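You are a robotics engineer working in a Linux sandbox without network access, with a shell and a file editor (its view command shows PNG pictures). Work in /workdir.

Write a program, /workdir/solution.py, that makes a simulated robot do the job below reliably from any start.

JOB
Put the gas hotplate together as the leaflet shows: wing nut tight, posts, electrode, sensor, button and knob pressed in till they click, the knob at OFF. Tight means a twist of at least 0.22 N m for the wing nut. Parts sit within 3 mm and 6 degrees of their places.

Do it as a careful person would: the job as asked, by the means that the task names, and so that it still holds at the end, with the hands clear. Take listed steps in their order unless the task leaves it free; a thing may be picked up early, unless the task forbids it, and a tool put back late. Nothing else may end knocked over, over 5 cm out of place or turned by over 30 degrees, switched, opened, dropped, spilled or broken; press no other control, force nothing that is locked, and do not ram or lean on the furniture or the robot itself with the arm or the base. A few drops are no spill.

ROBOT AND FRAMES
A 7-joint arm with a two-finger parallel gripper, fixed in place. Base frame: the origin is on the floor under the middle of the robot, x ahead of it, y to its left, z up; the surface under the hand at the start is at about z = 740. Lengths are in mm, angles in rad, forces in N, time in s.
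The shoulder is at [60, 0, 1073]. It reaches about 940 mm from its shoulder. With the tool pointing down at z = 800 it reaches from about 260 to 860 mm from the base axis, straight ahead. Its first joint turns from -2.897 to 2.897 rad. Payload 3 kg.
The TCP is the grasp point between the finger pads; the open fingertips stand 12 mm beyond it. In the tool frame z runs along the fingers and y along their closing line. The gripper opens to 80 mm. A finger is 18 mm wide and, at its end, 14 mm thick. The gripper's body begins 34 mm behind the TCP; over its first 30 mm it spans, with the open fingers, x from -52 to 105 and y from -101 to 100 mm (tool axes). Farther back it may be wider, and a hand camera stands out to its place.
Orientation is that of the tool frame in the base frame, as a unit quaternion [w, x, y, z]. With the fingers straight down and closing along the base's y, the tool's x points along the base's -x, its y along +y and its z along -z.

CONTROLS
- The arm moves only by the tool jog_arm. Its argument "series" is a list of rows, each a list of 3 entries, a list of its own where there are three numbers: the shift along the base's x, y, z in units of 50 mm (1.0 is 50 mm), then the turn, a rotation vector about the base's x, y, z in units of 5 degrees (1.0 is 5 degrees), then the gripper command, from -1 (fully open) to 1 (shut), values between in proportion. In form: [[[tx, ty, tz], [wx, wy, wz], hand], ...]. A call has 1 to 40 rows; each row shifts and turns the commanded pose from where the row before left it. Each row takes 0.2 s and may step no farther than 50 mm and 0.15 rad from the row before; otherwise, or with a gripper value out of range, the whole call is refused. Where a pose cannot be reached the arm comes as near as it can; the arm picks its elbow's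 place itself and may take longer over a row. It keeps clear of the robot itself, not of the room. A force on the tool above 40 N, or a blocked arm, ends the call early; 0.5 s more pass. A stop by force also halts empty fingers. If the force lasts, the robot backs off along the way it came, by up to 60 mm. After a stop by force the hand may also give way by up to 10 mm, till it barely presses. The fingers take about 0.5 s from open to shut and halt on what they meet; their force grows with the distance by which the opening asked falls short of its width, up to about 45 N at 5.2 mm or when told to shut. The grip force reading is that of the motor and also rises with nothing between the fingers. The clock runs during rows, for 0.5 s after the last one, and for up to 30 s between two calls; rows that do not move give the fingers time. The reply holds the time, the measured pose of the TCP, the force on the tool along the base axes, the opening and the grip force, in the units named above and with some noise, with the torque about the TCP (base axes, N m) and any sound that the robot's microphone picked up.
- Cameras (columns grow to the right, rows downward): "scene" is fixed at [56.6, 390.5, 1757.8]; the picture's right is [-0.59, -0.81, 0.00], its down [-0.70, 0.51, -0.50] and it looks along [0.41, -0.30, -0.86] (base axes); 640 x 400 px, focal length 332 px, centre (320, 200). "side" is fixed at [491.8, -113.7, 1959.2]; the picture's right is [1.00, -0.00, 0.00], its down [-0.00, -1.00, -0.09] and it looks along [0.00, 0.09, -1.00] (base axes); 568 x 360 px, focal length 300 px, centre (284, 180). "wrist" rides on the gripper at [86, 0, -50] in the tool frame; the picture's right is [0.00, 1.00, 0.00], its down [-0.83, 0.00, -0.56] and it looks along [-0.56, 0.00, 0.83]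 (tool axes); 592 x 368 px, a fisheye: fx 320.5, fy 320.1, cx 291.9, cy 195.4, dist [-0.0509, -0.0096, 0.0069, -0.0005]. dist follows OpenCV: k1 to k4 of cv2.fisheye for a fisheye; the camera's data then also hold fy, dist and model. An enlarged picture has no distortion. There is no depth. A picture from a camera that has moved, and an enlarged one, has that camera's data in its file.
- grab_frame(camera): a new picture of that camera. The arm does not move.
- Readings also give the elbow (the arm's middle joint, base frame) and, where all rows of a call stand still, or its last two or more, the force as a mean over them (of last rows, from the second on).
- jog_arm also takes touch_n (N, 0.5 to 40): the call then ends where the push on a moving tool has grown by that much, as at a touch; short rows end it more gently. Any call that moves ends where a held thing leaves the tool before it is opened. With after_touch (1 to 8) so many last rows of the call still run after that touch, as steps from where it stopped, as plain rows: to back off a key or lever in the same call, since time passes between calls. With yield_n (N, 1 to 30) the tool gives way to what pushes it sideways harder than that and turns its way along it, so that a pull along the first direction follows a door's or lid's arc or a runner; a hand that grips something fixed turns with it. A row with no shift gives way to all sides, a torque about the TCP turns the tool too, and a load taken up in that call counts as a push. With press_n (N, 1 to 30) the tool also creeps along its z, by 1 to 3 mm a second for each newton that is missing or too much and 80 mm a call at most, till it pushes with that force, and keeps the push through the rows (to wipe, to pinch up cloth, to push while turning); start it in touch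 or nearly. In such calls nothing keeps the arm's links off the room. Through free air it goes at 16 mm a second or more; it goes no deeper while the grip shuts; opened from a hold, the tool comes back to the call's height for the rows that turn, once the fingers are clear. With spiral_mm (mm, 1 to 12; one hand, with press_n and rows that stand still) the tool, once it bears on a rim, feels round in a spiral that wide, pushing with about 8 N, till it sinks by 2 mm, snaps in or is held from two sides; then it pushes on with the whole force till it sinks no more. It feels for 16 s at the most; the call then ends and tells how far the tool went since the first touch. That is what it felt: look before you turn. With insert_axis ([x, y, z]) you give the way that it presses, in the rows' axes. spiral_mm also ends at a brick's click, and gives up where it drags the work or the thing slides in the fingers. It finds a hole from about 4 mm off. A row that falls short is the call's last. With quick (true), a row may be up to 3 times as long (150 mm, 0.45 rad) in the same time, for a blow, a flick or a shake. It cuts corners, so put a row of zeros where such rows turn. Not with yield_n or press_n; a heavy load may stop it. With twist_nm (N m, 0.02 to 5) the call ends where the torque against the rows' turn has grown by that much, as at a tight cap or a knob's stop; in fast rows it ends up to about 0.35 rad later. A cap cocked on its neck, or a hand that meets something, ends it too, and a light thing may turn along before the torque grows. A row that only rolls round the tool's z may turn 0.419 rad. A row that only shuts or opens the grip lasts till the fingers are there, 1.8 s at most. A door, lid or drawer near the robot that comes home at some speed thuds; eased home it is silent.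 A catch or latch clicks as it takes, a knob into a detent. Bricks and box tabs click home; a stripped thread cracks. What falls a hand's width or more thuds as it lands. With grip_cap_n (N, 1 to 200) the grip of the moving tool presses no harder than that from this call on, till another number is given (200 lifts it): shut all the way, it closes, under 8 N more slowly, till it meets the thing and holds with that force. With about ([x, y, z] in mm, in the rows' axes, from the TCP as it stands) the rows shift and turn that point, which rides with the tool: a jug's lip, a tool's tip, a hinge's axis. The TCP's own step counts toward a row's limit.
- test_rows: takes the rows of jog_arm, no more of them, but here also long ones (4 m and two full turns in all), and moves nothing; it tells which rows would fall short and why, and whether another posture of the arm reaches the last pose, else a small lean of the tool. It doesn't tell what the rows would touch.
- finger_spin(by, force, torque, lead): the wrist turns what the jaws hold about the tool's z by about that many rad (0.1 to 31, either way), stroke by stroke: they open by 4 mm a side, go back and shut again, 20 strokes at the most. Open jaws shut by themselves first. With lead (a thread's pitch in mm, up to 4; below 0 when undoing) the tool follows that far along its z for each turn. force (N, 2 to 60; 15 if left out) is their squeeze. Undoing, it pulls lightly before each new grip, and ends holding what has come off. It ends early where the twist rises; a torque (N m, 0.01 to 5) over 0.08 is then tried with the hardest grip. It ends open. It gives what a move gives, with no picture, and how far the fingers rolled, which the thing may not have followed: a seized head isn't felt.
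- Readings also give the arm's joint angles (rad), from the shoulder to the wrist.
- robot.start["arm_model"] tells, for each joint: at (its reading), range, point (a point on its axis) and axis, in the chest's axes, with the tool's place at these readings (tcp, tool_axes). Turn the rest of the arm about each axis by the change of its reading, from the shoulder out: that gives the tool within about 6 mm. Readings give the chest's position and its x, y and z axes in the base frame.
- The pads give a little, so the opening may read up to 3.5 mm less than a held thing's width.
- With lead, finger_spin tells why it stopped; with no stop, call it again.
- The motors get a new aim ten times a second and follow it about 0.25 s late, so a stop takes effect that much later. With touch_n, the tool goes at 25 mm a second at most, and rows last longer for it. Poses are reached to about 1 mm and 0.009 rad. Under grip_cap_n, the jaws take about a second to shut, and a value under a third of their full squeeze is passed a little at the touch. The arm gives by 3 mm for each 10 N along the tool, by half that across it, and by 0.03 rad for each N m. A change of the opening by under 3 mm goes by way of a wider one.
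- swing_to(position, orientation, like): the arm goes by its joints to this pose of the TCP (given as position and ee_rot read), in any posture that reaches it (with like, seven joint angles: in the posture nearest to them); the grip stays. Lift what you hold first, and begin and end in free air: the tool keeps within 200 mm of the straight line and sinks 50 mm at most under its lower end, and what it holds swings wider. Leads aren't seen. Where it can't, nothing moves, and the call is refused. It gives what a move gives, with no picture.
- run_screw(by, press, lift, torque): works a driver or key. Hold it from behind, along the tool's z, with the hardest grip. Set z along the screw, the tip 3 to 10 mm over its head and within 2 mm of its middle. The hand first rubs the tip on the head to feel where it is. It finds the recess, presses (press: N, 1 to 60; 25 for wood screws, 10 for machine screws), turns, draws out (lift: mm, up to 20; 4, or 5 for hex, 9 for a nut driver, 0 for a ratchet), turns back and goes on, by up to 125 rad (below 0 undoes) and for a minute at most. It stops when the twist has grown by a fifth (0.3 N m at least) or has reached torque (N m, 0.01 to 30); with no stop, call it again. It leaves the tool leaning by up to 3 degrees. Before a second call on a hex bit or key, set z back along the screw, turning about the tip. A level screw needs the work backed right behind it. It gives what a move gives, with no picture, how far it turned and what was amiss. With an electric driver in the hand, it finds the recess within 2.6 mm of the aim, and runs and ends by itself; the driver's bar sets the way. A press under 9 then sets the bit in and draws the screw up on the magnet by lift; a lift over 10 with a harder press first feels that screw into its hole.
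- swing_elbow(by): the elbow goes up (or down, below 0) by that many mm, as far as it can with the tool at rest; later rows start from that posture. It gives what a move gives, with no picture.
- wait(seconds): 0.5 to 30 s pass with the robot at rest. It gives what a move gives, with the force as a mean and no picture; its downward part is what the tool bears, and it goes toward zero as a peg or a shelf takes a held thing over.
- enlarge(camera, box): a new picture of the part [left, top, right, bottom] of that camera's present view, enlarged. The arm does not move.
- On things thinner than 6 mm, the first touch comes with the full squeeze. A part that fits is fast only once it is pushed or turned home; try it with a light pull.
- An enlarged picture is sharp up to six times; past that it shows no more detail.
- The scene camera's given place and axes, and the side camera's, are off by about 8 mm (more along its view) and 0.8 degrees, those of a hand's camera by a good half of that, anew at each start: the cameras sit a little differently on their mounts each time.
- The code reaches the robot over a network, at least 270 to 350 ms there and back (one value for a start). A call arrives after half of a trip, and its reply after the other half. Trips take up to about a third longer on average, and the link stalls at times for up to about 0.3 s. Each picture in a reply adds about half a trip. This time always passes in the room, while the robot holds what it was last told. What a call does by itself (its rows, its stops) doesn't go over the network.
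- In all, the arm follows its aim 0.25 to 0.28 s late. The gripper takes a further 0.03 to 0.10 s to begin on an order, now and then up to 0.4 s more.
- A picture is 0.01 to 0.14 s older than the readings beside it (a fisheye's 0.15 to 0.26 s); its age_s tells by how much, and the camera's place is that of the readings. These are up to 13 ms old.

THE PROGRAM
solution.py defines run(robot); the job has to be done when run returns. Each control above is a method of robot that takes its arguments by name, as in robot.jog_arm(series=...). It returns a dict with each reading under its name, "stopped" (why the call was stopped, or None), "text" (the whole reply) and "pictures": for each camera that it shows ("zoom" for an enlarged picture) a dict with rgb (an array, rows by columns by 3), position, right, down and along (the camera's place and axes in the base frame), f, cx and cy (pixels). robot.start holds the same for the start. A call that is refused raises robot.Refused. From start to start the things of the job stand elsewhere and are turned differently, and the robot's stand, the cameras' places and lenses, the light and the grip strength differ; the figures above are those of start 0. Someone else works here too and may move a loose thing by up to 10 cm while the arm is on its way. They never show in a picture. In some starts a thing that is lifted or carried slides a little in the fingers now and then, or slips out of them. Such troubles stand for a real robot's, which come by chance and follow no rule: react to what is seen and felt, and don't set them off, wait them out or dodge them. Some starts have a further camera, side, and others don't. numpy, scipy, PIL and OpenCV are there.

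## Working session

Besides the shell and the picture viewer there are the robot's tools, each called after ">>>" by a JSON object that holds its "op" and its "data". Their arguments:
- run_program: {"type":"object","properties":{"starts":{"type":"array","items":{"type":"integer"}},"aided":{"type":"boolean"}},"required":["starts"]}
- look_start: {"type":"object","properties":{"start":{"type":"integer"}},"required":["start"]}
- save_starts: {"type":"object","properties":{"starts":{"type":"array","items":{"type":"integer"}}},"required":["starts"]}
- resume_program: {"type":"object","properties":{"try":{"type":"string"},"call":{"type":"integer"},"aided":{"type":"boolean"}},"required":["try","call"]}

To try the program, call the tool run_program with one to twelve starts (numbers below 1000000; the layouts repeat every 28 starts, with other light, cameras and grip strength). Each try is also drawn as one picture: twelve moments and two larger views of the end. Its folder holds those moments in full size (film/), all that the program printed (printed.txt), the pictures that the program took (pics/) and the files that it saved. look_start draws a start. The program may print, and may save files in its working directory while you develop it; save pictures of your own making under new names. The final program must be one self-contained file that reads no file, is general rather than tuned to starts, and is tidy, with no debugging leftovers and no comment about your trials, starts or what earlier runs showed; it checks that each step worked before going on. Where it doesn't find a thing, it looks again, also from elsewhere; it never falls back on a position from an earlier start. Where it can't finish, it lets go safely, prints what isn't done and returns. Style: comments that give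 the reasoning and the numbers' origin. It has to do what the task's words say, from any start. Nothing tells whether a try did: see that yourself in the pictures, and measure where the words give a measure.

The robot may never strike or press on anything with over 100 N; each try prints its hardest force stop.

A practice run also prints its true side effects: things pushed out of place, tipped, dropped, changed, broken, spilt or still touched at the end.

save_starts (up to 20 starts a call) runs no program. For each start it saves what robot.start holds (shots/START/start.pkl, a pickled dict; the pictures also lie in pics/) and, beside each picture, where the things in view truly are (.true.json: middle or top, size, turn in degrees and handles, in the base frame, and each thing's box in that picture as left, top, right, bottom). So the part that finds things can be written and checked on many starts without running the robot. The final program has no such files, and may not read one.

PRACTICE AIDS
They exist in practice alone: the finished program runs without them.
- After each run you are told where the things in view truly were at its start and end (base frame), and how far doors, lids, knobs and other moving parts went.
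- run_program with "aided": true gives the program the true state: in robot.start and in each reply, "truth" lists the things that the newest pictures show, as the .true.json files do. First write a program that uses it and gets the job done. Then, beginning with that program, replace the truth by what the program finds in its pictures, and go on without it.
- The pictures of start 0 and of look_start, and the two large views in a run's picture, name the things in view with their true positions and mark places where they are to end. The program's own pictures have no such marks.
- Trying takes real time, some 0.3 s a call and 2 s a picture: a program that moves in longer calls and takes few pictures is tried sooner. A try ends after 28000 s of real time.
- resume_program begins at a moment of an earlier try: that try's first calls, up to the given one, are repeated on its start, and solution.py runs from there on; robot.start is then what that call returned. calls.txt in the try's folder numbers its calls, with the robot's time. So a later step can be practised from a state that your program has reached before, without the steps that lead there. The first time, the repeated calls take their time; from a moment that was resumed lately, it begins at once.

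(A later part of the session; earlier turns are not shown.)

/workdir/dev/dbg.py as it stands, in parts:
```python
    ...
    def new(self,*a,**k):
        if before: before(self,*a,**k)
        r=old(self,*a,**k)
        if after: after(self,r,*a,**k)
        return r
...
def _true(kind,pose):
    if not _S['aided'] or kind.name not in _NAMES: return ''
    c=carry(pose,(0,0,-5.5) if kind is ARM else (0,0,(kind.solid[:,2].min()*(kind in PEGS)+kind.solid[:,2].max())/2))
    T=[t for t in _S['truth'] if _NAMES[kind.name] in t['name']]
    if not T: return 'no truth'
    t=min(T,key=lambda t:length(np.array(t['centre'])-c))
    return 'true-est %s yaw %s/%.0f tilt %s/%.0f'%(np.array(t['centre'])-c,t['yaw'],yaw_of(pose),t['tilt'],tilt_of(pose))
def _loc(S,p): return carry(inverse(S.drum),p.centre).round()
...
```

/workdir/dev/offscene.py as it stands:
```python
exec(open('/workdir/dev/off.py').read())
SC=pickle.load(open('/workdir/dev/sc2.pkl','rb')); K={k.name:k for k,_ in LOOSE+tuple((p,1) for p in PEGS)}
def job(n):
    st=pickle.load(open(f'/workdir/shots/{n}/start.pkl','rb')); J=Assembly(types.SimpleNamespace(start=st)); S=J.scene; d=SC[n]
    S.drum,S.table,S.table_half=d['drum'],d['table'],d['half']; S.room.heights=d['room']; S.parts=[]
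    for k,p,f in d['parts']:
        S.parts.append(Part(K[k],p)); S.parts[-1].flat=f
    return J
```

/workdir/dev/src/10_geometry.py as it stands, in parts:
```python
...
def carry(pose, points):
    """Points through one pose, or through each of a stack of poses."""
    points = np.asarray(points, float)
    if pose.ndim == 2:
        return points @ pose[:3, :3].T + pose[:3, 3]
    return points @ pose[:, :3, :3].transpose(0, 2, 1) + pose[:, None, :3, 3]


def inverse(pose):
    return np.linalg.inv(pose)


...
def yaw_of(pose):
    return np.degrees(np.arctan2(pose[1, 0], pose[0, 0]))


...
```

```bash
cd /workdir; f(){ sed -E 's/true-est/d/; s/burner //g; s/located/loc/; s/ +/ /g; s/ [0-9]+s\]/]/' $1 | grep -v "drum \[\|plan seat\|plan stand\|finger_spin \['" | cut -c1-${2:-120}; }; f runs/030_start1/printed.txt | head -250
```

```text
 [36] stock flet[225 292] late[ 18 380] rack[ -41 -399] nsor[-127 -372] rode[ -84 -385] post[ -41 -399] post[ 1 -413] po
survey: done
 [39] loc hub [-248. 253. 28.] d [ 0.5 -0.6 -0. ] yaw 142.0/-38 tilt 0/0
 [39] grasp hub cost 4.4 tilt 0 open 80 
 [44] held w 58.6
 [49] in hand d [ 0.4 -0.3 0.4] yaw 105.0/-75 tilt 0/0 w 58.6
 [50] lower 4.0 N gap -0.3 [ 0.3 0.1 -2.6] w 58.6
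hub: done
 [57] loc arm [-124. -208. 24.] roll 0 flat False d [-0.3 -1.1 0.2] yaw 35.0/35 tilt 20/20
 [57] grasp arm cost 1.5 tilt 32 open 39 
 [62] held w 13.6
 [67] in hand d [-0.3 -1.2 -1.7] yaw 45.0/45 tilt 4/0 w 13.5
 [68] lower 4.0 N gap 0.9 [-0.4 0.7 0.4] w 13.5
arm 1: done
 [76] loc arm [ -42. -267. 27.] roll 0 flat False d [ 0.3 -0.4 0.5] yaw -96.0/-96 tilt 0/0
 [76] grasp arm cost 0.4 tilt 0 open 39 
 [81] held w 13.5
arm 2: the part slipped out of the fingers
 [89] loc arm [ 46. -245. 28.] roll 0 flat False d [-0.7 -1.2 -0.2] yaw -136.0/-136 tilt 0/0
 [89] grasp arm cost 0.5 tilt 0 open 26 
 [94] held w 13.5
 [99] in hand d [-1. -0.4 -0.1] yaw -135.0/-135 tilt 0/0 w 13.5
 [100] lower 4.0 N gap 0.4 [0.4 0.6 0.6] w 13.5
arm 2: done
 [108] loc arm [ 90. -246. 28.] roll 0 flat False d [ 0.1 -0.2 -0.4] yaw -136.0/-136 tilt 0/0
 [108] grasp arm cost 0.4 tilt 0 open 39 
 [113] held w 13.2
 [118] in hand d [-0.3 -0.2 -4.1] yaw -75.0/-75 tilt 0/0 w 13.2
 [119] lower 4.0 N gap 4.0 [-0.7 0.1 1.1] w 13.2
 [120] lower 7.0 N gap 4.1 [-0.2 -0.5 0.5] w 13.2
 [121] lower 10.0 N gap 4.1 [-0.7 -0.1 0.4] w 13.2
arm 3: the spigot does not go into the hub
 [126] lower 3.0 N gap 3.2 [0.1 0. 0.5] w 13.2
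 [132] loc arm [ 90. -247. 28.] roll 0 flat False d [-0.5 -0.7 -0.3] yaw -136.0/-136 tilt 0/0
 [132] grasp arm cost 0.4 tilt 0 open 39 
 [137] held w 13.2
 [142] in hand d [-0.8 -0.7 -2.1] yaw -75.0/-75 tilt 0/0 w 13.2
 [143] lower 4.0 N gap 2.7 [ 0.6 -0.4 0.4] w 13.2
 [144] lower 7.0 N gap 2.6 [-0.3 0.6 1.9] w 13.2
 [145] lower 10.0 N gap 2.6 [0.7 0.3 1.2] w 13.2
arm 3: the spigot does not go into the hub
 [150] lower 3.0 N gap 4.5 [ 0.3 -0.7 0.2] w 13.0
 [156] loc arm [ 91. -246. 27.] roll 0 flat False d [ 0.4 -0.2 0.3] yaw -136.0/-136 tilt 0/0
 [156] grasp arm cost 0.4 tilt 0 open 39 
 [161] held w 13.2
 [166] in hand d [ 0.2 -0.6 -0.3] yaw -75.0/-75 tilt 0/0 w 13.2
 [167] lower 4.0 N gap 0.3 [-0.9 0.4 0.6] w 13.2
arm 3: done
 [175] loc arm [ 175. -188. 7.] roll 270 flat True d [-0.2 -1.4 0. ] yaw 78.0/78 tilt 90/90
 [175] grasp arm cost 3.7 tilt 12 open 38 
arm 4: the arm has been moved
 [184] loc arm [ 175. -188. 7.] roll 270 flat True d [-0.2 -1.4 0. ] yaw 78.0/78 tilt 90/90
 [184] grasp arm cost 3.7 tilt 12 open 38 
 [188] held w 12.6
 [191] heard: thud
 [191] swing_to STOPPED the held thing left the tool; the commanded pose is now the measured one
arm 4: the part slipped out of the fingers
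 [197] loc arm [ 182. -357. 7.] roll 270 flat True d [-0.9 -1.4 -0. ] yaw -11.0/-11 tilt 90/90
 [197] grasp arm cost 5.6 tilt 0 open 38 
 [202] held w 12.2
 [205] swing_to STOPPED the held thing left the tool; the commanded pose is now the measured one
arm 4: the part slipped out of the fingers
 [227] stock flet[225 292] late[ 18 380] rack[ -41 -399] nsor[-127 -372] rode[ -84 -386] post[ -41 -399] post[ 2 -413] p
 [231] loc arm [ -45. -271. 28.] roll 0 flat False d [ 0. -0.9 0.1] yaw -98.0/-98 tilt 0/0
 [231] grasp arm cost 0.4 tilt 0 open 39 
 [236] held w 13.5
arm 4: the part slipped out of the fingers
 [244] loc arm [140. -55. 7.] roll 270 flat True d [-0.9 -1. -0. ] yaw 22.0/23 tilt 90/90
 [244] plan None
arm 4: the hand has no room to take the arm
 [250] loc arm [140. -55. 9.] roll 270 flat False d [-0.5 -1. -2.1] yaw 22.0/22 tilt 90/90
 [250] plan None
arm 4: the hand has no room to take the arm
!!! GAVE UP arm 4
 [256] loc arm [140. -55. 9.] roll 270 flat False d [-0.3 -1.1 -2.1] yaw 22.0/22 tilt 90/90
 [256] plan None
arm 5: the hand has no room to take the arm
 [262] loc arm [140. -55. 9.] roll 270 flat False d [-0.3 -0.9 -1.9] yaw 22.0/22 tilt 90/90
 [262] plan None
arm 5: the hand has no room to take the arm
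 [268] loc arm [140. -55. 9.] roll 270 flat False d [-0.3 -1.1 -1.9] yaw 22.0/22 tilt 90/90
 [268] plan None
arm 5: the hand has no room to take the arm
 [274] loc arm [140. -55. 9.] roll 270 flat False d [-0.3 -1. -1.8] yaw 22.0/22 tilt 90/90
 [274] plan None
arm 5: the hand has no room to take the arm
 [280] loc arm [140. -55. 9.] roll 270 flat False d [-0.2 -1.1 -1.9] yaw 22.0/22 tilt 90/90
 [280] plan None
arm 5: the hand has no room to take the arm
 [286] loc arm [140. -55. 9.] roll 270 flat False d [-0.2 -0.9 -1.9] yaw 22.0/22 tilt 90/90
 [286] plan None
arm 5: the hand has no room to take the arm
!!! GAVE UP arm 5
 [292] loc arm [140. -55. 9.] roll 270 flat False d [-0.2 -1.2 -2. ] yaw 22.0/22 tilt 90/90
 [292] plan None
arm 6: the hand has no room to take the arm
 [298] loc arm [140. -55. 9.] roll 270 flat False d [-0.2 -1. -1.8] yaw 22.0/22 tilt 90/90
 [298] plan None
arm 6: the hand has no room to take the arm
 [304] loc arm [140. -56. 7.] roll 270 flat True d [-0.2 -0.4 -0. ] yaw 22.0/22 tilt 90/90
 [304] plan None
arm 6: the hand has no room to take the arm
 [310] loc arm [140. -55. 9.] roll 270 flat False d [-0.1 -1.1 -2. ] yaw 22.0/22 tilt 90/90
 [310] plan None
arm 6: the hand has no room to take the arm
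 [316] loc arm [140. -55. 9.] roll 270 flat False d [-0.2 -1. -2.1] yaw 22.0/22 tilt 90/90
 [316] plan None
arm 6: the hand has no room to take the arm
 [322] loc arm [140. -55. 9.] roll 270 flat False d [-0.2 -0.9 -2. ] yaw 22.0/22 tilt 90/90
 [322] plan None
arm 6: the hand has no room to take the arm
!!! GAVE UP arm 6
 [326] loc cover [-206. 574. 11.] d [ 0.7 -0.6 -0.5] yaw -136.0/-45 tilt 0/0
 [326] grasp cover cost 0.6 tilt 0 open 80 
 [331] held w 57.5
 [335] in hand d [ 0.2 -0.6 -0.3] yaw 165.0/-105 tilt 0/0 w 57.5
 [336] lower 3.0 N gap 6.7 [ 0.6 -0.8 -1.7] w 57.5
cover: the cover does not go down on the arms
 [340] lower 3.0 N gap 0.1 [ 0.1 -0.5 -2.1] w 57.5
 [344] loc cover [-207. 575. 11.] d [ 0.4 -1.3 -0.5] yaw -136.0/-45 tilt 0/0
 [344] grasp cover cost 0.6 tilt 0 open 80 
 [349] held w 57.8
 [353] in hand d [-0.7 -1. 0.1] yaw 164.0/-105 tilt 0/0 w 57.8
 [354] lower 3.0 N gap 6.4 [ 0.1 1.2 -1.6] w 57.8
cover: the cover does not go down on the arms
 [358] lower 3.0 N gap 0.5 [-1.1 0.1 -2. ] w 57.8
 [362] loc cover [-204. 574. 11.] d [ 0.1 1.1 -0.5] yaw -136.0/-45 tilt 0/0
 [362] grasp cover cost 0.6 tilt 0 open 80 
 [367] held w 57.7
 [371] in hand d [ 0.4 -0.1 -2.7] yaw 162.0/-105 tilt 0/0 w 57.2
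 [372] lower 3.0 N gap 3.4 [-0.5 1. -1.1] w 57.2
cover: the cover does not go down on the arms
 [376] lower 3.0 N gap 2.4 [ 0.7 0.7 -2.4] w 57.2
 [380] loc cover [-204. 574. 11.] d [ 0.4 -0.7 -0.5] yaw -138.0/-45 tilt 0/0
 [380] grasp cover cost 0.6 tilt 0 open 80 
 [385] held w 57.4
 [389] in hand d [-0.1 -0.6 -0.3] yaw 163.0/-105 tilt 0/0 w 57.4
 [390] lower 3.0 N gap 6.6 [ 0.3 0. -2.1] w 57.4
cover: the cover does not go down on the arms
 [394] lower 3.0 N gap 0.2 [ 0. -0.2 -1. ] w 57.4
 [398] loc cover [-205. 574. 11.] d [ 0.7 -0. -0.5] yaw -138.0/-45 tilt 0/0
 [398] grasp cover cost 0.6 tilt 0 open 80 
 [403] held w 57.5
 [407] in hand d [-0.8 -0.7 0.1] yaw 163.0/-105 tilt 0/0 w 57.5
 [408] lower 3.0 N gap 0.9 [-0.6 0.3 -0.4] w 57.5
cover: done
 [412] loc wing nut [-211. 358. 8.] d [-0.7 -0.8 -0.5] yaw -153.0/27 tilt 0/0
 [412] grasp wing nut cost 0.4 tilt 0 open 43 
 [417] held w 17.1
 [421] in hand d [-0.6 0. -0.2] yaw 165.0/-15 tilt 0/0 w 17.1
 [422] lower 2.5 N gap 9.4 [ 1. -1.7 -0.1] w 17.1
wing nut: the wing nut does not meet the stud
 [427] lower 3.0 N gap -1.1 [-0.4 -0.3 0.9] w 17.1
 [431] loc wing nut [-211. 358. 8.] d [-0.6 -0.2 -0.5] yaw -153.0/27 tilt 0/0
 [431] grasp wing nut cost 0.3 tilt 0 open 43 
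 [436] held w 16.8
 [440] in hand d [-0.9 0.6 0.5] yaw 165.0/-15 tilt 0/0 w 16.8
 [441] lower 2.5 N gap 8.6 [ 1.5 -0.9 -2.2] w 16.8
wing nut: the wing nut does not meet the stud
 [446] lower 3.0 N gap 0.7 [-0.8 0.2 0.6] w 16.8
 [450] loc wing nut [-212. 358. 8.] d [-0.3 -0.5 -0.5] yaw -154.0/26 tilt 0/0
 [450] grasp wing nut cost 0.3 tilt 0 open 43 
 [455] held w 17.4
 [459] in hand d [-0.4 -0.2 -0.5] yaw 167.0/-15 tilt 0/0 w 17.4
 [460] lower 2.5 N gap 9.6 [ 1. -1.9 -1.9] w 17.4
wing nut: the wing nut does not meet the stud
 [465] lower 3.0 N gap 1.3 [-0.5 0.8 1.8] w 17.4
 [469] loc wing nut [-212. 359. 8.] d [-0.3 -0.4 -0.5] yaw -153.0/27 tilt 0/0
 [469] grasp wing nut cost 0.3 tilt 0 open 43 
 [474] held w 17.1
 [478] in hand d [-0.9 0.6 -0.2] yaw 169.0/-15 tilt 0/0 w 16.8
 [479] lower 2.5 N gap 8.9 [ 0.2 -1.1 -3. ] w 16.7
wing nut: the wing nut does not meet the stud
 [484] lower 3.0 N gap 0.0 [-0.1 0.7 1.3] w 16.7
 [488] loc wing nut [-212. 359. 8.] d [-0.5 -0.5 -0.5] yaw -149.0/31 tilt 0/0
 [488] grasp wing nut cost 0.3 tilt 0 open 43 
 [493] held w 16.9
 [497] in hand d [-0.1 -0.3 1.1] yaw 165.0/-15 tilt 0/0 w 16.9
 [498] lower 2.5 N gap 9.6 [-0.8 -0.2 -0.2] w 16.9
wing nut: the wing nut does not meet the stud
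 [503] lower 3.0 N gap -0.9 [-0.5 0.3 0.6] w 16.9
 [507] loc wing nut [-212. 359. 8.] d [-0.3 -0.3 -0.5] yaw -149.0/31 tilt 0/0
 [507] grasp wing nut cost 0.3 tilt 0 open 43 
 [512] held w 17.1
 [516] in hand d [-0.8 0.7 0.3] yaw 165.0/-15 tilt 0/0 w 17.1
 [517] lower 2.5 N gap 9.7 [-0.1 -0.1 -0.3] w 17.1
wing nut: the wing nut does not meet the stud
 [522] lower 3.0 N gap -0.1 [-0.5 -0.5 0.8] w 17.1
!!! GAVE UP wing nut
 [528] loc electrode [ -84. -385. 45.] d [-0. -0.9 0.5] yaw -153.0/-45 tilt 0/0
 [528] grasp electrode cost 1.7 tilt 0 open 38 
electrode: the electrode has been moved
 [536] loc electrode [ -84. -386. 45.] d [-0. -0.6 0.5] yaw -153.0/-45 tilt 0/0
 [536] grasp electrode cost 1.6 tilt 0 open 38 
 [540] held w 12.0
 [545] in hand d [ 0.5 -0.5 0.3] yaw -110.0/-0 tilt 0/0 w 12.0
 [546] heard: snap
 [546] lower 5.0 N gap 0.7 [-1.4 0.1 -2.1] w 12.0
electrode: done
 [552] loc sensor [-127. -371. 40.] d [-0.3 0.1 -0. ] yaw -153.0/-45 tilt 0/0
 [552] grasp sensor cost 0.4 tilt 0 open 37 
 [557] held w 11.4
 [562] in hand d [0.2 0.3 0.3] yaw -138.0/-30 tilt 0/0 w 11.4
 [563] heard: snap
 [563] lower 5.0 N gap 0.5 [0. 0. 0.9] w 11.4
sensor: done
 [569] loc post [ -41. -399. 85.] d [ 0.1 -0.2 -0. ] yaw -153.0/-45 tilt 0/0
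 [569] grasp post cost 2.4 tilt 0 open 42 
 [574] held w 15.7
 [579] in hand d [ 0.2 -0.4 -0.2] yaw -138.0/-30 tilt 0/0 w 15.7
 [580] heard: snap
 [580] lower 5.0 N gap 0.5 [-0.8 0.3 -1.9] w 15.7
post: done
 [586] loc post [ 2. -412. 85.] d [ 0.1 -0.5 -0. ] yaw -153.0/-45 tilt 0/0
 [586] grasp post cost 2.1 tilt 10 open 42 
 [591] held w 15.7
 [596] in hand d [ 0.3 0.4 -0.8] yaw -33.0/75 tilt 0/0 w 15.7
 [597] lower 5.0 N gap 9.7 [-0.5 -0.7 -0.9] w 15.7
 [598] heard: snap
 [598] jog_arm STOPPED stopped in row 7: it sank and bears again, or is held from two sides; the commanded pose is now t
 [598] jog_arm ['position: [397.5, -317.2, 830.4]', 'wrist_force: [-0.2, -1.0, 0.1]', 'mean force: [-1.09, -1.3, 1.8]', 
post: done
 [604] loc post [ 45. -426. 85.] d [-0.6 -0.8 -0. ] yaw -153.0/-45 tilt 0/0
 [604] grasp post cost 2.2 tilt 10 open 42 
 [609] held w 15.4
 [614] in hand d [-0.3 0.6 -0. ] yaw 87.0/-165 tilt 0/0 w 15.4
 [615] heard: snap
 [615] lower 5.0 N gap 0.2 [-0.3 -0.8 0.1] w 15.4
post: done
 [621] loc button [-229. 103. 10.] no truth
 [621] grasp button cost 4.8 tilt 20 open 44 
 [627] held w 18.4
 [632] in hand no truth w 18.4
 [633] lower 5.0 N gap 6.2 [-0.6 -0.8 1.1] w 18.4
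 [634] lower 8.0 N gap 5.8 [-0.5 -1. 1.8] w 18.4
 [635] lower 12.0 N gap 0.3 [-1.9 -3.8 -0.2] w 18.4
 [636] lower 17.0 N gap -0.6 [-4.3 -4.6 8.1] w 18.2
 [637] heard: snap
 [637] lower 23.0 N gap -8.2 [-13.9 3.3 17.6] w 18.2
 [638] jog_arm STOPPED stopped in row 1: the force on the tool passed its limit at 40 N (the readings are from after the
button: done
 [643] loc knob [-219. 429. 18.] d [ 0.1 -2.6 -0. ] yaw 24.0/-68 tilt 0/0
 [643] grasp knob cost 3.3 tilt 10 open 60 
knob: the fingers missed the knob
 [654] loc knob [-219. 431. 18.] d [ 0.2 -2.6 -0. ] yaw 25.0/-66 tilt 0/0
 [654] grasp knob cost 3.3 tilt 10 open 60 
knob: the fingers missed the knob
 [665] loc knob [-219. 433. 18.] d [ 0.7 -2.4 -0. ] yaw 26.0/-65 tilt 0/0
 [665] grasp knob cost 3.3 tilt 10 open 60 
knob: the fingers missed the knob
```

```bash
cd /workdir; cat > dev/f.sh <<'E'
#!/bin/bash
sed -E 's/true-est/d/; s/burner //g; s/located/loc/; s/ +/ /g; s/ [0-9]+s\]/]/; s/\[ /[/g; s/ tilt 0\/0//; s/flat //' $1/printed.txt | grep -v "\] drum \[[^m]*$\|plan seat\|plan stand\|finger_spin \['\|jog_arm \['" | cut -c1-${2:-110}
E
chmod +x dev/f.sh; dev/f.sh runs/030_start2 | grep -v "held w\|grasp .* cost [0-5]" | head -120; head -3 runs/030_start5/printed.txt | cut -c1-400; sed -n '78,86p;186,194p;200,207p;234,240p' runs/030_start1/calls.txt | cut -c1-200
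```

```text
 [16] drum [477.1 -392.1 739.4] -45.19 mount [0.4 -5.7 -8.3] [-0. -0. 0.1] table [453. 636.]
 [34] stock flet[207 276] late[14 373] rack[-4 -375] nsor[-92 -356] rode[-48 -365] post[-4 -375] post[40 -385]
survey: done
 [36] loc hub [-203. 206. 28.] d [-0.6 -1. 0. ] yaw -101.0/-41
 [46] in hand d [0.6 0.4 0.9] yaw -135.0/-75 w 58.2
 [47] lower 4.0 N gap 3.5 [0. -0.1 -0.7] w 58.2
 [49] lower 4.0 N gap 1.6 [0.3 -2.2 -3. ] w 58.2
hub: done
 [57] loc arm [-211. -179. 8.] roll 270 True d [-1. 0.1 0. ] yaw -76.0/-76 tilt 90/90
arm 1: the arm has been moved
 [66] loc arm [-211. -178. 8.] roll 270 True d [-1.3 -0.2 -0. ] yaw -76.0/-76 tilt 90/90
 [75] in hand d [-2. 0.4 0. ] yaw -62.0/111 tilt 90/90 w 12.1
 [76] lower 1.5 N gap -1.0 [0. 0.7 0.9] w 12.1
 [91] in hand d [1.6 1.3 -0.3] yaw -136.0/-135 tilt 2/0 w 13.1
 [92] lower 4.0 N gap 9.8 [0. 0.7 -1.3] w 13.0
 [93] lower 7.0 N gap 1.4 [0.4 0.4 0.7] w 13.0
arm 1: done
 [101] loc arm [-203. -310. 8.] roll 270 True d [-1. -0.7 0. ] yaw -39.0/-39 tilt 90/90
 [111] in hand d [-0.4 -0. 0.1] yaw -18.0/-18 tilt 90/90 w 12.0
 [112] lower 1.5 N gap -1.8 [0. 0.5 0.3] w 12.0
 [126] in hand d [0.3 -1. 0.4] yaw -75.0/-75 w 13.1
 [127] lower 4.0 N gap 0.9 [-1. 1. 1.3] w 13.1
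arm 2: done
 [135] loc arm [-68. -184. 18.] roll 0 False d [-1.7 -1.8 -0. ] yaw 108.0/108 tilt 24/10
 [135] plan bed
 [141] jog_arm STOPPED stopped in row 4: the held thing left the tool; the commanded pose is now the measured 
arm 3: the fingers missed the arm
 [150] loc arm [-71. -176. 17.] roll 0 False d [-1.1 -0.1 0.3] yaw 72.0/72 tilt 12/12
 [150] plan bed
 [150] grasp arm cost 8.5 tilt 10 open 72 ('askew', (array([-21. , -15.3, 20.4, 0. , 0. , 4.6, 71.5, 0.5]), np
 [163] in hand d [0.3 0.3 0.1] yaw 83.0/83 tilt 7/7 w 12.9
 [164] lower 1.5 N gap -0.1 [-0.6 -0.5 0.8] w 12.9
 [170] loc arm [14. 374. 26.] roll 0 False d [0. -0.6 0.1] yaw 83.0/83 tilt 6/7
 [180] in hand d [-0.7 -0.4 -1.5] yaw 45.0/45 w 13.3
 [181] lower 4.0 N gap 2.4 [-0.1 0. 1. ] w 13.3
 [182] lower 7.0 N gap 2.4 [-0.5 0.6 0.2] w 13.3
 [183] lower 10.0 N gap 2.3 [-0.9 -0.2 0.5] w 13.3
arm 3: the spigot does not go into the hub
 [187] lower 3.0 N gap 0.3 [-0.1 -1.2 0.1] w 13.3
 [193] loc arm [14. 373. 26.] roll 0 False d [0.4 -0.9 0. ] yaw 83.0/83 tilt 6/7
 [203] in hand d [-0.5 -0.6 -0.2] yaw 45.0/45 w 13.3
 [204] lower 4.0 N gap 0.9 [-0.3 0.3 0.3] w 13.3
arm 3: done
 [212] search arm 20 0
 [214] search arm 130 1
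 [218] loc arm [-53. -274. 27.] roll 0 False d [-0.1 -1. 1. ] yaw -69.0/-69 tilt 6/3
 [229] in hand d [0.9 -1. 0.7] yaw -15.0/-15 tilt 4/0 w 13.4
 [230] lower 4.0 N gap 0.6 [0.3 -0.7 0.7] w 13.4
arm 4: done
 [238] search arm 20 0
 [240] search arm 130 1
 [244] loc arm [104. -262. 29.] roll 0 False d [0.1 -0.6 -0.7] yaw 56.0/56
 [254] in hand d [-0.4 -0.8 -0.7] yaw 105.0/105 w 13.3
 [255] lower 4.0 N gap 1.6 [1.2 -0.2 0.9] w 13.3
 [256] lower 7.0 N gap 1.5 [-0.5 0.8 1.2] w 13.3
arm 5: done
 [264] loc arm [169. -248. 8.] roll 90 True d [-0.2 -1. 0. ] yaw -152.0/-152 tilt 90/90
 [264] grasp arm cost 7.9 tilt 0 open 21 
 [276] in hand d [-0.7 -0.7 -0.9] yaw -36.0/-67 tilt 90/90 w 12.2
 [277] lower 1.5 N gap -0.2 [-0.5 -0.3 0.5] w 12.2
 [292] in hand d [-1.4 0.8 -0.7] yaw 165.0/165 w 12.9
 [293] lower 4.0 N gap 1.3 [0.5 -0.8 -0.2] w 12.9
arm 6: done
 [299] loc cover [-212. 558. 11.] d [1. -0.7 -0.5] yaw -37.0/-45
 [308] in hand d [-0.9 -0.3 0.5] yaw -96.0/-105 w 56.9
 [309] lower 3.0 N gap 1.2 [-0.5 -0.5 -1.6] w 56.9
cover: done
 [313] search wing nut 20 0
 [315] search wing nut 130 1
 [317] loc wing nut [-225. 313. 9.] d [-0.1 0.1 -0.5] yaw -114.0/66
 [326] in hand d [-0.2 0.5 0.3] yaw -150.0/30 w 16.7
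 [327] lower 2.5 N gap 8.5 [-0.4 -0.8 0.1] w 16.7
wing nut: the wing nut does not meet the stud
 [332] lower 3.0 N gap 0.5 [-0.6 -0.2 0.9] w 16.6
 [336] loc wing nut [-225. 313. 9.] d [-0.2 -0.9 -0.5] yaw -114.0/65
 [346] in hand d [-0.9 -0.7 0.3] yaw -150.0/30 w 16.8
 [347] lower 2.5 N gap 9.4 [0.5 0.8 -0.8] w 16.8
wing nut: the wing nut does not meet the stud
 [352] lower 3.0 N gap -0.4 [0.5 -0.5 -0.1] w 16.8
 [356] loc wing nut [-225. 313. 9.] d [-0.3 -1.2 -0.5] yaw -114.0/65
 [366] in hand d [-0.8 -0.2 0. ] yaw -150.0/30 w 16.7
 [367] lower 2.5 N gap 8.3 [3.2 -0.8 -2.3] w 16.7
wing nut: the wing nut does not meet the stud
 [372] lower 3.0 N gap 0.9 [0.2 0.4 -0.3] w 16.9
 [376] loc wing nut [-226. 314. 9.] d [-0.4 -1.1 -0.5] yaw -115.0/65
 [386] in hand d [-1.4 -0.7 -0.1] yaw -150.0/30 w 16.7
 [387] lower 2.5 N gap 9.0 [0.4 0.6 0. ] w 16.7
wing nut: the wing nut does not meet the stud
 [392] lower 3.0 N gap -0.1 [-0.8 0.2 0.9] w 16.7
 [396] loc wing nut [-226. 314. 9.] d [-0.9 -1.4 -0.5] yaw -116.0/64
 [405] in hand d [-1.4 -0. 0.3] yaw -150.0/30 w 16.6
 [406] lower 2.5 N gap 9.0 [1.2 -1.3 -2.3] w 16.6
wing nut: the wing nut does not meet the stud
 [411] lower 3.0 N gap 0.6 [-0.3 0. 0.5] w 16.6
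 [415] loc wing nut [-225. 314. 9.] d [-0.5 -1. -0.5] yaw -115.0/64
 [425] in hand d [-0.9 -0. 1. ] yaw -150.0/30 w 16.6
 [426] lower 2.5 N gap 9.6 [0.8 -0.3 -0.7] w 16.6
wing nut: the wing nut does not meet the stud
 [431] lower 3.0 N gap 0.2 [0. -0.2 0.8] w 16.6
!!! GAVE UP wing nut
 [437] loc electrode [-48. -365. 46.] d [-0.5 -0.7 0.5] yaw -148.0/-45
electrode: the electrode has been moved
 [445] loc electrode [-48. -365. 46.] d [-0.4 -0.7 0.5] yaw -148.0/-45
 [454] in hand d [-0.3 -0.6 0. ] yaw 151.0/-105 w 11.9
 [455] heard: snap
 [455] lower 5.0 N gap 0.7 [-0.3 -0.3 0.1] w 11.9
electrode: done
 [461] loc sensor [-92. -355. 41.] d [-0.3 -0.9 0. ] yaw -148.0/-45
 [471] in hand d [0.5 -0.1 -0.4] yaw -129.0/-30 w 10.9
 [472] heard: snap
 [472] lower 5.0 N gap 1.0 [0.4 -0.5 0.3] w 10.9
sensor: done
 [478] loc post [-4. -375. 86.] d [-0.7 -0.7 -0. ] yaw -148.0/-45
 [488] in hand d [0.1 0.6 -0.6] yaw -13.0/90 w 15.5
 [489] heard: snap
 [489] lower 5.0 N gap 0.5 [0.8 0.4 -2.1] w 15.5
post: done
 [495] loc post [41. -384. 86.] d [-1.3 -0.5 -0. ] yaw -148.0/-45
 [505] in hand d [-2.3 0.2 -0.4] yaw -133.0/-30 w 15.4
 [506] heard: snap
   [16 34s] drum [534.3 407.2 739.6] 45.42 mount [-1.7  0.1  2.6] [ 0.2  0.5 -0.5] table [309.7 462.2]
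   [36 68s] stock flet[210 220] rack[ -29 -391] nsor[-118 -398] rode[ -74 -394] post[ -29 -391] post[  16 -387] post[  61 -383] tray[ -17 -231]  arm[ 157 -282]  arm[ 149 -203]  arm[  15 -212]  arm[ -83 -229]
survey: done
78 183.1 s swing_to
79 183.4 s enlarge
80 187.5 s jog_arm
81 189.0 s jog_arm
82 190.8 s jog_arm
83 192.8 s jog_arm
84 194.2 s jog_arm
85 196.1 s jog_arm
86 198.8 s swing_to
186 399.1 s swing_to
187 402.1 s jog_arm
188 403.6 s jog_arm
189 405.5 s jog_arm
190 407.4 s jog_arm
191 410.8 s swing_to
192 412.3 s jog_arm
193 414.1 s jog_arm
194 417.9 s swing_to
200 430.7 s enlarge
201 434.0 s jog_arm
202 435.4 s jog_arm
203 437.3 s jog_arm
204 439.1 s jog_arm
205 442.0 s swing_to
206 443.5 s jog_arm
207 445.3 s jog_arm
234 513.1 s enlarge
235 516.4 s jog_arm
236 517.8 s jog_arm
237 519.7 s jog_arm
238 521.5 s jog_arm
239 522.7 s jog_arm
240 524.6 s jog_arm
```

```bash
cd /workdir; ls runs/030_start5/pics | head -12; cat dev/pics.sh; cat dev/off.py | head -40; python3 - <<'E'
from PIL import Image
import glob
fs=sorted(glob.glob('/workdir/runs/030_start5/pics/*.png'))[:6]
print(fs)
E
```

```text
000_scene.json
000_scene.png
000_side.json
000_side.png
000_wrist.json
000_wrist.png
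002_wrist.json
002_wrist.png
005_wrist.json
005_wrist.png
007_wrist.json
007_wrist.png
#!/bin/bash
# montage of the last run's own pictures: pics.sh ncols scale [first count]
d=$(ls -d /workdir/runs/* | tail -1); F=($(ls $d/pics/*.png | grep -v '/000_')); echo $d ${#F[@]}
python3 - $1 $2 ${F[@]:${3:-0}:${4:-100}} <<'PY'
import sys
from PIL import Image
nc=int(sys.argv[1]); s=float(sys.argv[2]); ims=[Image.open(f).convert('RGB') for f in sys.argv[3:]]
ims=[i.resize((int(i.width*s),int(i.height*s)),Image.LANCZOS) for i in ims]
w=max(i.width for i in ims); h=max(i.height for i in ims)
W=Image.new('RGB',(w*nc,h*((len(ims)+nc-1)//nc)))
for k,i in enumerate(ims): W.paste(i,((k%nc)*w,(k//nc)*h))
W.save('/tmp/a.png')
PY
import glob,pickle,time,types,sys
from PIL import Image
exec(''.join(open(f).read() for f in sorted(glob.glob('/workdir/dev/src/*.py'))))
np.set_printoptions(precision=1,suppress=True,linewidth=200)
LOGS={int(f.split('start')[1].split('/')[0]):f for f in glob.glob('/workdir/runs/0[12][09]_start*/log.pkl')}
def mkview(d,mount): return View(d['picture'],mount,types.SimpleNamespace(pose=d['pose'],width=d['width']))
def load(n):
    L=pickle.load(open(LOGS[n],'rb'))
    for k in L:
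        if isinstance(L[k],list) and k!='truth': L[k]=[mkview(d,L['mount']) for d in L[k]]
    return L
def mont(ims,nc,out='/tmp/a.png',scale=1):
    ims=[np.clip(i,0,255).astype(np.uint8) for i in ims]
    if scale!=1: ims=[cv2.resize(i,None,fx=scale,fy=scale,interpolation=cv2.INTER_AREA) for i in ims]
    h=max(i.shape[0] for i in ims); w=max(i.shape[1] for i in ims)
    W=np.zeros((h*((len(ims)+nc-1)//nc),w*nc,3),np.uint8)
    for k,i in enumerate(ims):
        if i.ndim==2: i=np.dstack([i]*3)
        W[k//nc*h:k//nc*h+i.shape[0],k%nc*w:k%nc*w+i.shape[1]]=i
    Image.fromarray(W).save(out)
def draw(v,outline,pose,im=None,col=(255,0,255)):
    im=v.rgb.copy() if im is None else im
    for u in v.project(carry(pose,outline(carry(inverse(pose),v.pose[:3,3]))[:,:3])):
        if np.abs(u).max()<5000: cv2.circle(im,(int(round(u[0]*16)),int(round(u[1]*16))),14,col,-1,cv2.LINE_AA,4)
    return im
def fit_shape(inst,make,par,slack=FLAT,sigmas=(4,3,2,1.5,1,1,.7,.7),free=None,tint=None):
    """inst: list of [views,pose]; make(par)->outline"""
    par=dict(par); keys=free or list(par)
    for sg in sigmas:
        H=np.eye(len(keys))*.3; g=np.zeros(len(keys)); sup=[]
        for it in inst:
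            it[1],s=fit(it[0],make(par),it[1],slack,(sg,sg),tint); sup.append(s)
            for v in it[0]:
                e=carry(inverse(it[1]),v.pose[:3,3]); m=make(par)(e); P=carry(it[1],m[:,:3])
                px,n,off,w,seen=v.edges(P,m[:,3:]@it[1][:3,:3].T,np.ceil(2.5*sg+1),tint); J=[]
                for k in keys:
                    m2=make({**par,k:par[k]+.01})(e)
                    J.append(((v.project(carry(it[1],m2[:,:3]))[seen]-px)*n).sum(1)*100 if len(m2)==len(m) else 0*n[:,0])
                J=np.array(J).T; near=w*np.exp(-.5*(off/sg)**2); M=near.sum(1); t=(near*off).sum(1)/(M+1e-9); W=M/(M+.15)
                H+=(J.T*W)@J; g+=(J.T*W)@t
['/workdir/runs/030_start5/pics/000_scene.png', '/workdir/runs/030_start5/pics/000_side.png', '/workdir/runs/030_start5/pics/000_wrist.png', '/workdir/runs/030_start5/pics/002_wrist.png', '/workdir/runs/030_start5/pics/005_wrist.png', '/workdir/runs/030_start5/pics/007_wrist.png']
```

```bash
cd /workdir; python3 - <<'E'
from PIL import Image
fs=['runs/030_start5/pics/005_wrist.png','runs/030_start5/pics/007_wrist.png','runs/030_start2/pics/005_wrist.png','runs/030_start2/pics/007_wrist.png']
W=Image.new('RGB',(1184,736))
for k,f in enumerate(fs): W.paste(Image.open(f).convert('RGB'),(k%2*592,k//2*368))
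W.save('/tmp/a.png')
E
cat runs/030_start5/pics/005_wrist.json; grep -h "table \[" runs/0[23]*/printed.txt | sed 's/.*table/table/'; python3 - <<'E'
exec(open('/workdir/dev/offscene.py').read())
for n in SC: print(n,SC[n]['half'],carry(inverse(SC[n]['drum']),SC[n]['table'][:3,3]),yaw_of(SC[n]['table']),yaw_of(SC[n]['drum']),SC[n]['table'][:3,3], carry(inverse(SC[n]['table']),(0,0,740)))
E
```

```text
{"position": [256.1, 528.8, 1300.0], "right": [-0.737, 0.6403, 0.2166], "down": [0.6152, 0.5028, 0.6071], "along": [0.2799, 0.5806, -0.7645], "f": 320.5, "cx": 291.9, "cy": 195.4, "fy": 320.1, "dist": [-0.0509, -0.0096, 0.0069, -0.0005], "model": "fisheye", "age_s": 0.229}table [385.6 627.9]
table [357.8 619. ]
table [387. 624.]
table [453. 636.]
table [309.7 462.2]
0 [360. 618.] [ 66. 132.   0.] -0.536657818088162 -0.536657818088162 [689.   21.1 739.9] [-688.7  -27.6    0.1]
1 [360. 618.] [ 72. 108.   0.] -45.45831443043589 -45.45831443043589 [ 640.2 -261.7  740. ] [-635.6 -272.7    0.1]
2 [363. 618.] [ 75. 114.   0.] -45.33881225806142 -45.33881225806142 [ 611.1 -365.2  740.6] [-689.3 -177.9   -0.2]
3 [363. 615.] [ 75. 111.   0.] -0.34380897741377964 -0.34380897741377964 [691.4  71.3 739.6] [-690.9  -75.5    0.7]
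5 [363.3 619.2] [ 75.9 115.7  -0. ] 44.60741053988176 45.12826168149309 [506.1 542.6 739.5] [-741.4  -30.9    0.6]
7 [360. 621.] [ 72. 111.   0.] 44.81742063957706 44.81742063957706 [542.9 500.9 740. ] [-738.2   27.3    0.4]
9 [361.7 616.9] [ 62.8 121.9   0. ] -0.12757536935483557 1.269603318037566 [790.2 121.9 739.8] [-789.9 -123.7    0.4]
10 [357. 618.] [ 75. 114.   0.] -45.38104711530844 -45.38104711530844 [ 576.1 -401.8  740.2] [-690.7 -127.8    0.1]
```

View /tmp/a.png

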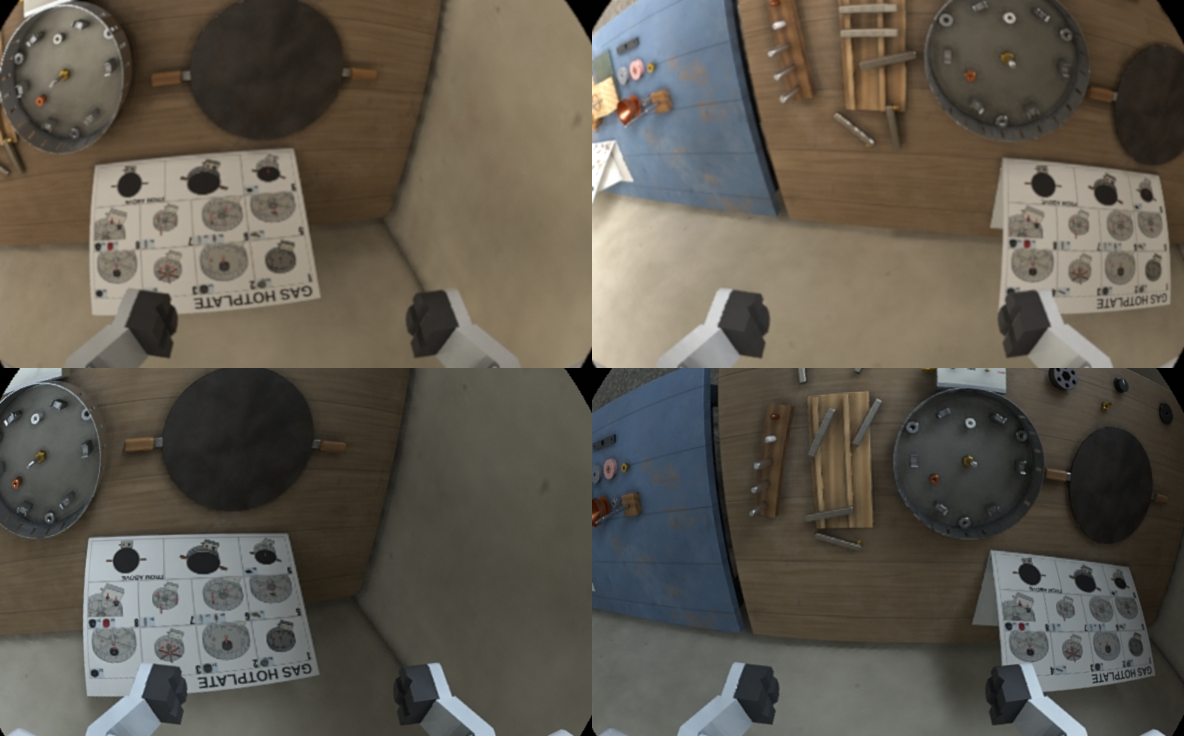

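```bash
cd /workdir; ls runs/030_start1/pics | grep png | awk -F_ '$1>=618 && $1<=668' | tr '\n' ' '; ls runs/030_start0/pics | grep png | awk -F_ '$1>=590 && $1<=612' | tr '\n' ' '; python3 - <<'E'
from PIL import Image
import glob
def near(r,n): return [f for f in sorted(glob.glob(f'runs/030_start{r}/pics/*.png')) if int(f.split('/')[-1].split('_')[0]) in n]
fs=near(1,(621,643))+near(1,range(644,650))+near(1,(641,))+near(0,(595,))+near(0,(610,))
print(fs)
W=Image.new('RGB',(1200,800))
for k,f in enumerate(fs[:6]): W.paste(Image.open(f).convert('RGB').resize((400,400)),(k%3*400,k//3*400))
W.save('/tmp/a.png')
E
```

```text
618_wrist.png 623_zoom.png 625_zoom.png 628_zoom.png 636_wrist.png 641_zoom.png 643_zoom.png 646_zoom.png 653_wrist.png 659_zoom.png 661_zoom.png 664_zoom.png 594_wrist.png 609_zoom.png 612_zoom.png ['runs/030_start1/pics/643_zoom.png', 'runs/030_start1/pics/646_zoom.png', 'runs/030_start1/pics/641_zoom.png']
```

View /tmp/a.png

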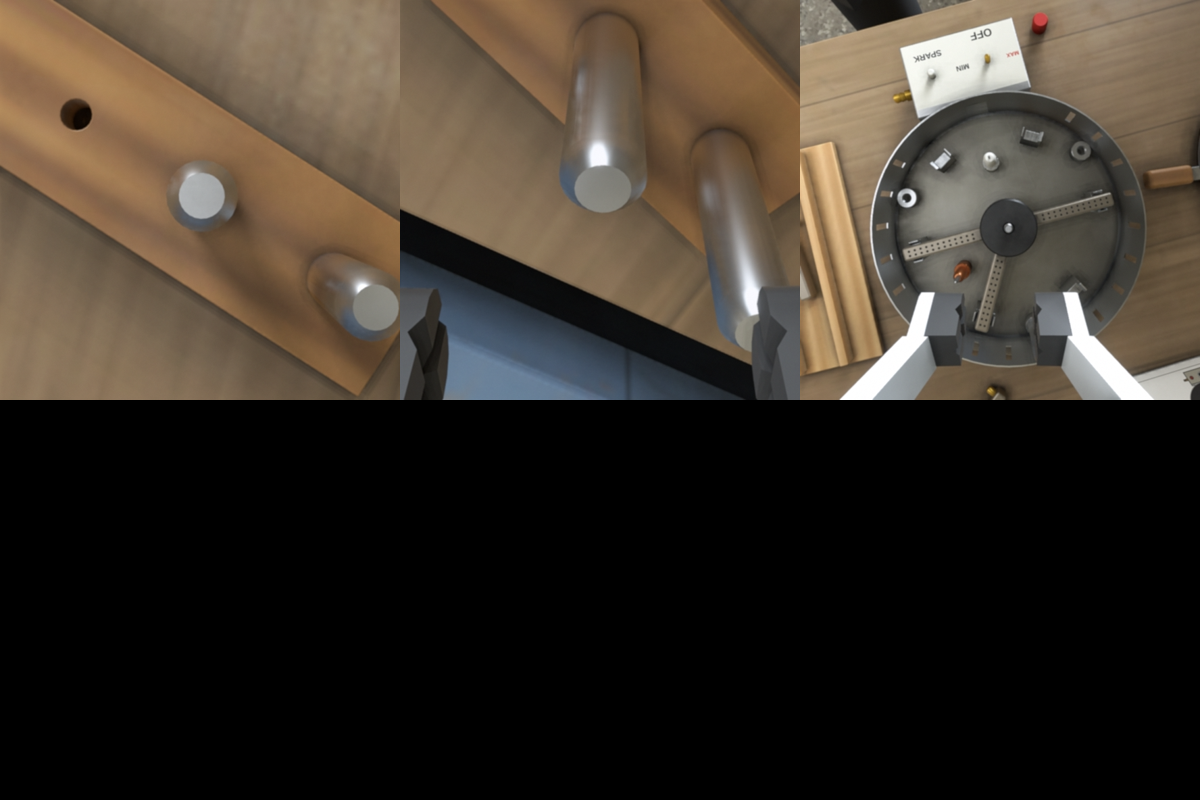

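```bash
cd /workdir; ls runs/030_start1/pics | grep png | awk -F_ '$1>=668 && $1<=740' | tr '\n' ' '; echo;  ls runs/030_start0/pics | grep png | tail -9| tr '\n' ' '; python3 - <<'E'
from PIL import Image
import glob
a=[f for f in sorted(glob.glob('runs/030_start1/pics/*.png')) if 675<int(f.split('/')[-1].split('_')[0])<720]
b=sorted(glob.glob('runs/030_start0/pics/*.png'))[-9:]
fs=a[:6]+b[:6]
W=Image.new('RGB',(1200,900))
for k,f in enumerate(fs): W.paste(Image.open(f).convert('RGB').resize((300,300)),(k%4*300,k//4*300))
W.save('/tmp/a.png')
E
```

```text
672_wrist.png 677_zoom.png 679_zoom.png 683_zoom.png 690_wrist.png 699_zoom.png 701_zoom.png 704_zoom.png 713_zoom.png 716_zoom.png 724_zoom.png 727_zoom.png 735_zoom.png 737_wrist.png 739_zoom.png 
651_zoom.png 653_zoom.png 656_zoom.png 662_wrist.png 669_zoom.png 671_zoom.png 674_zoom.png 678_wrist.png 679_scene.png 
```

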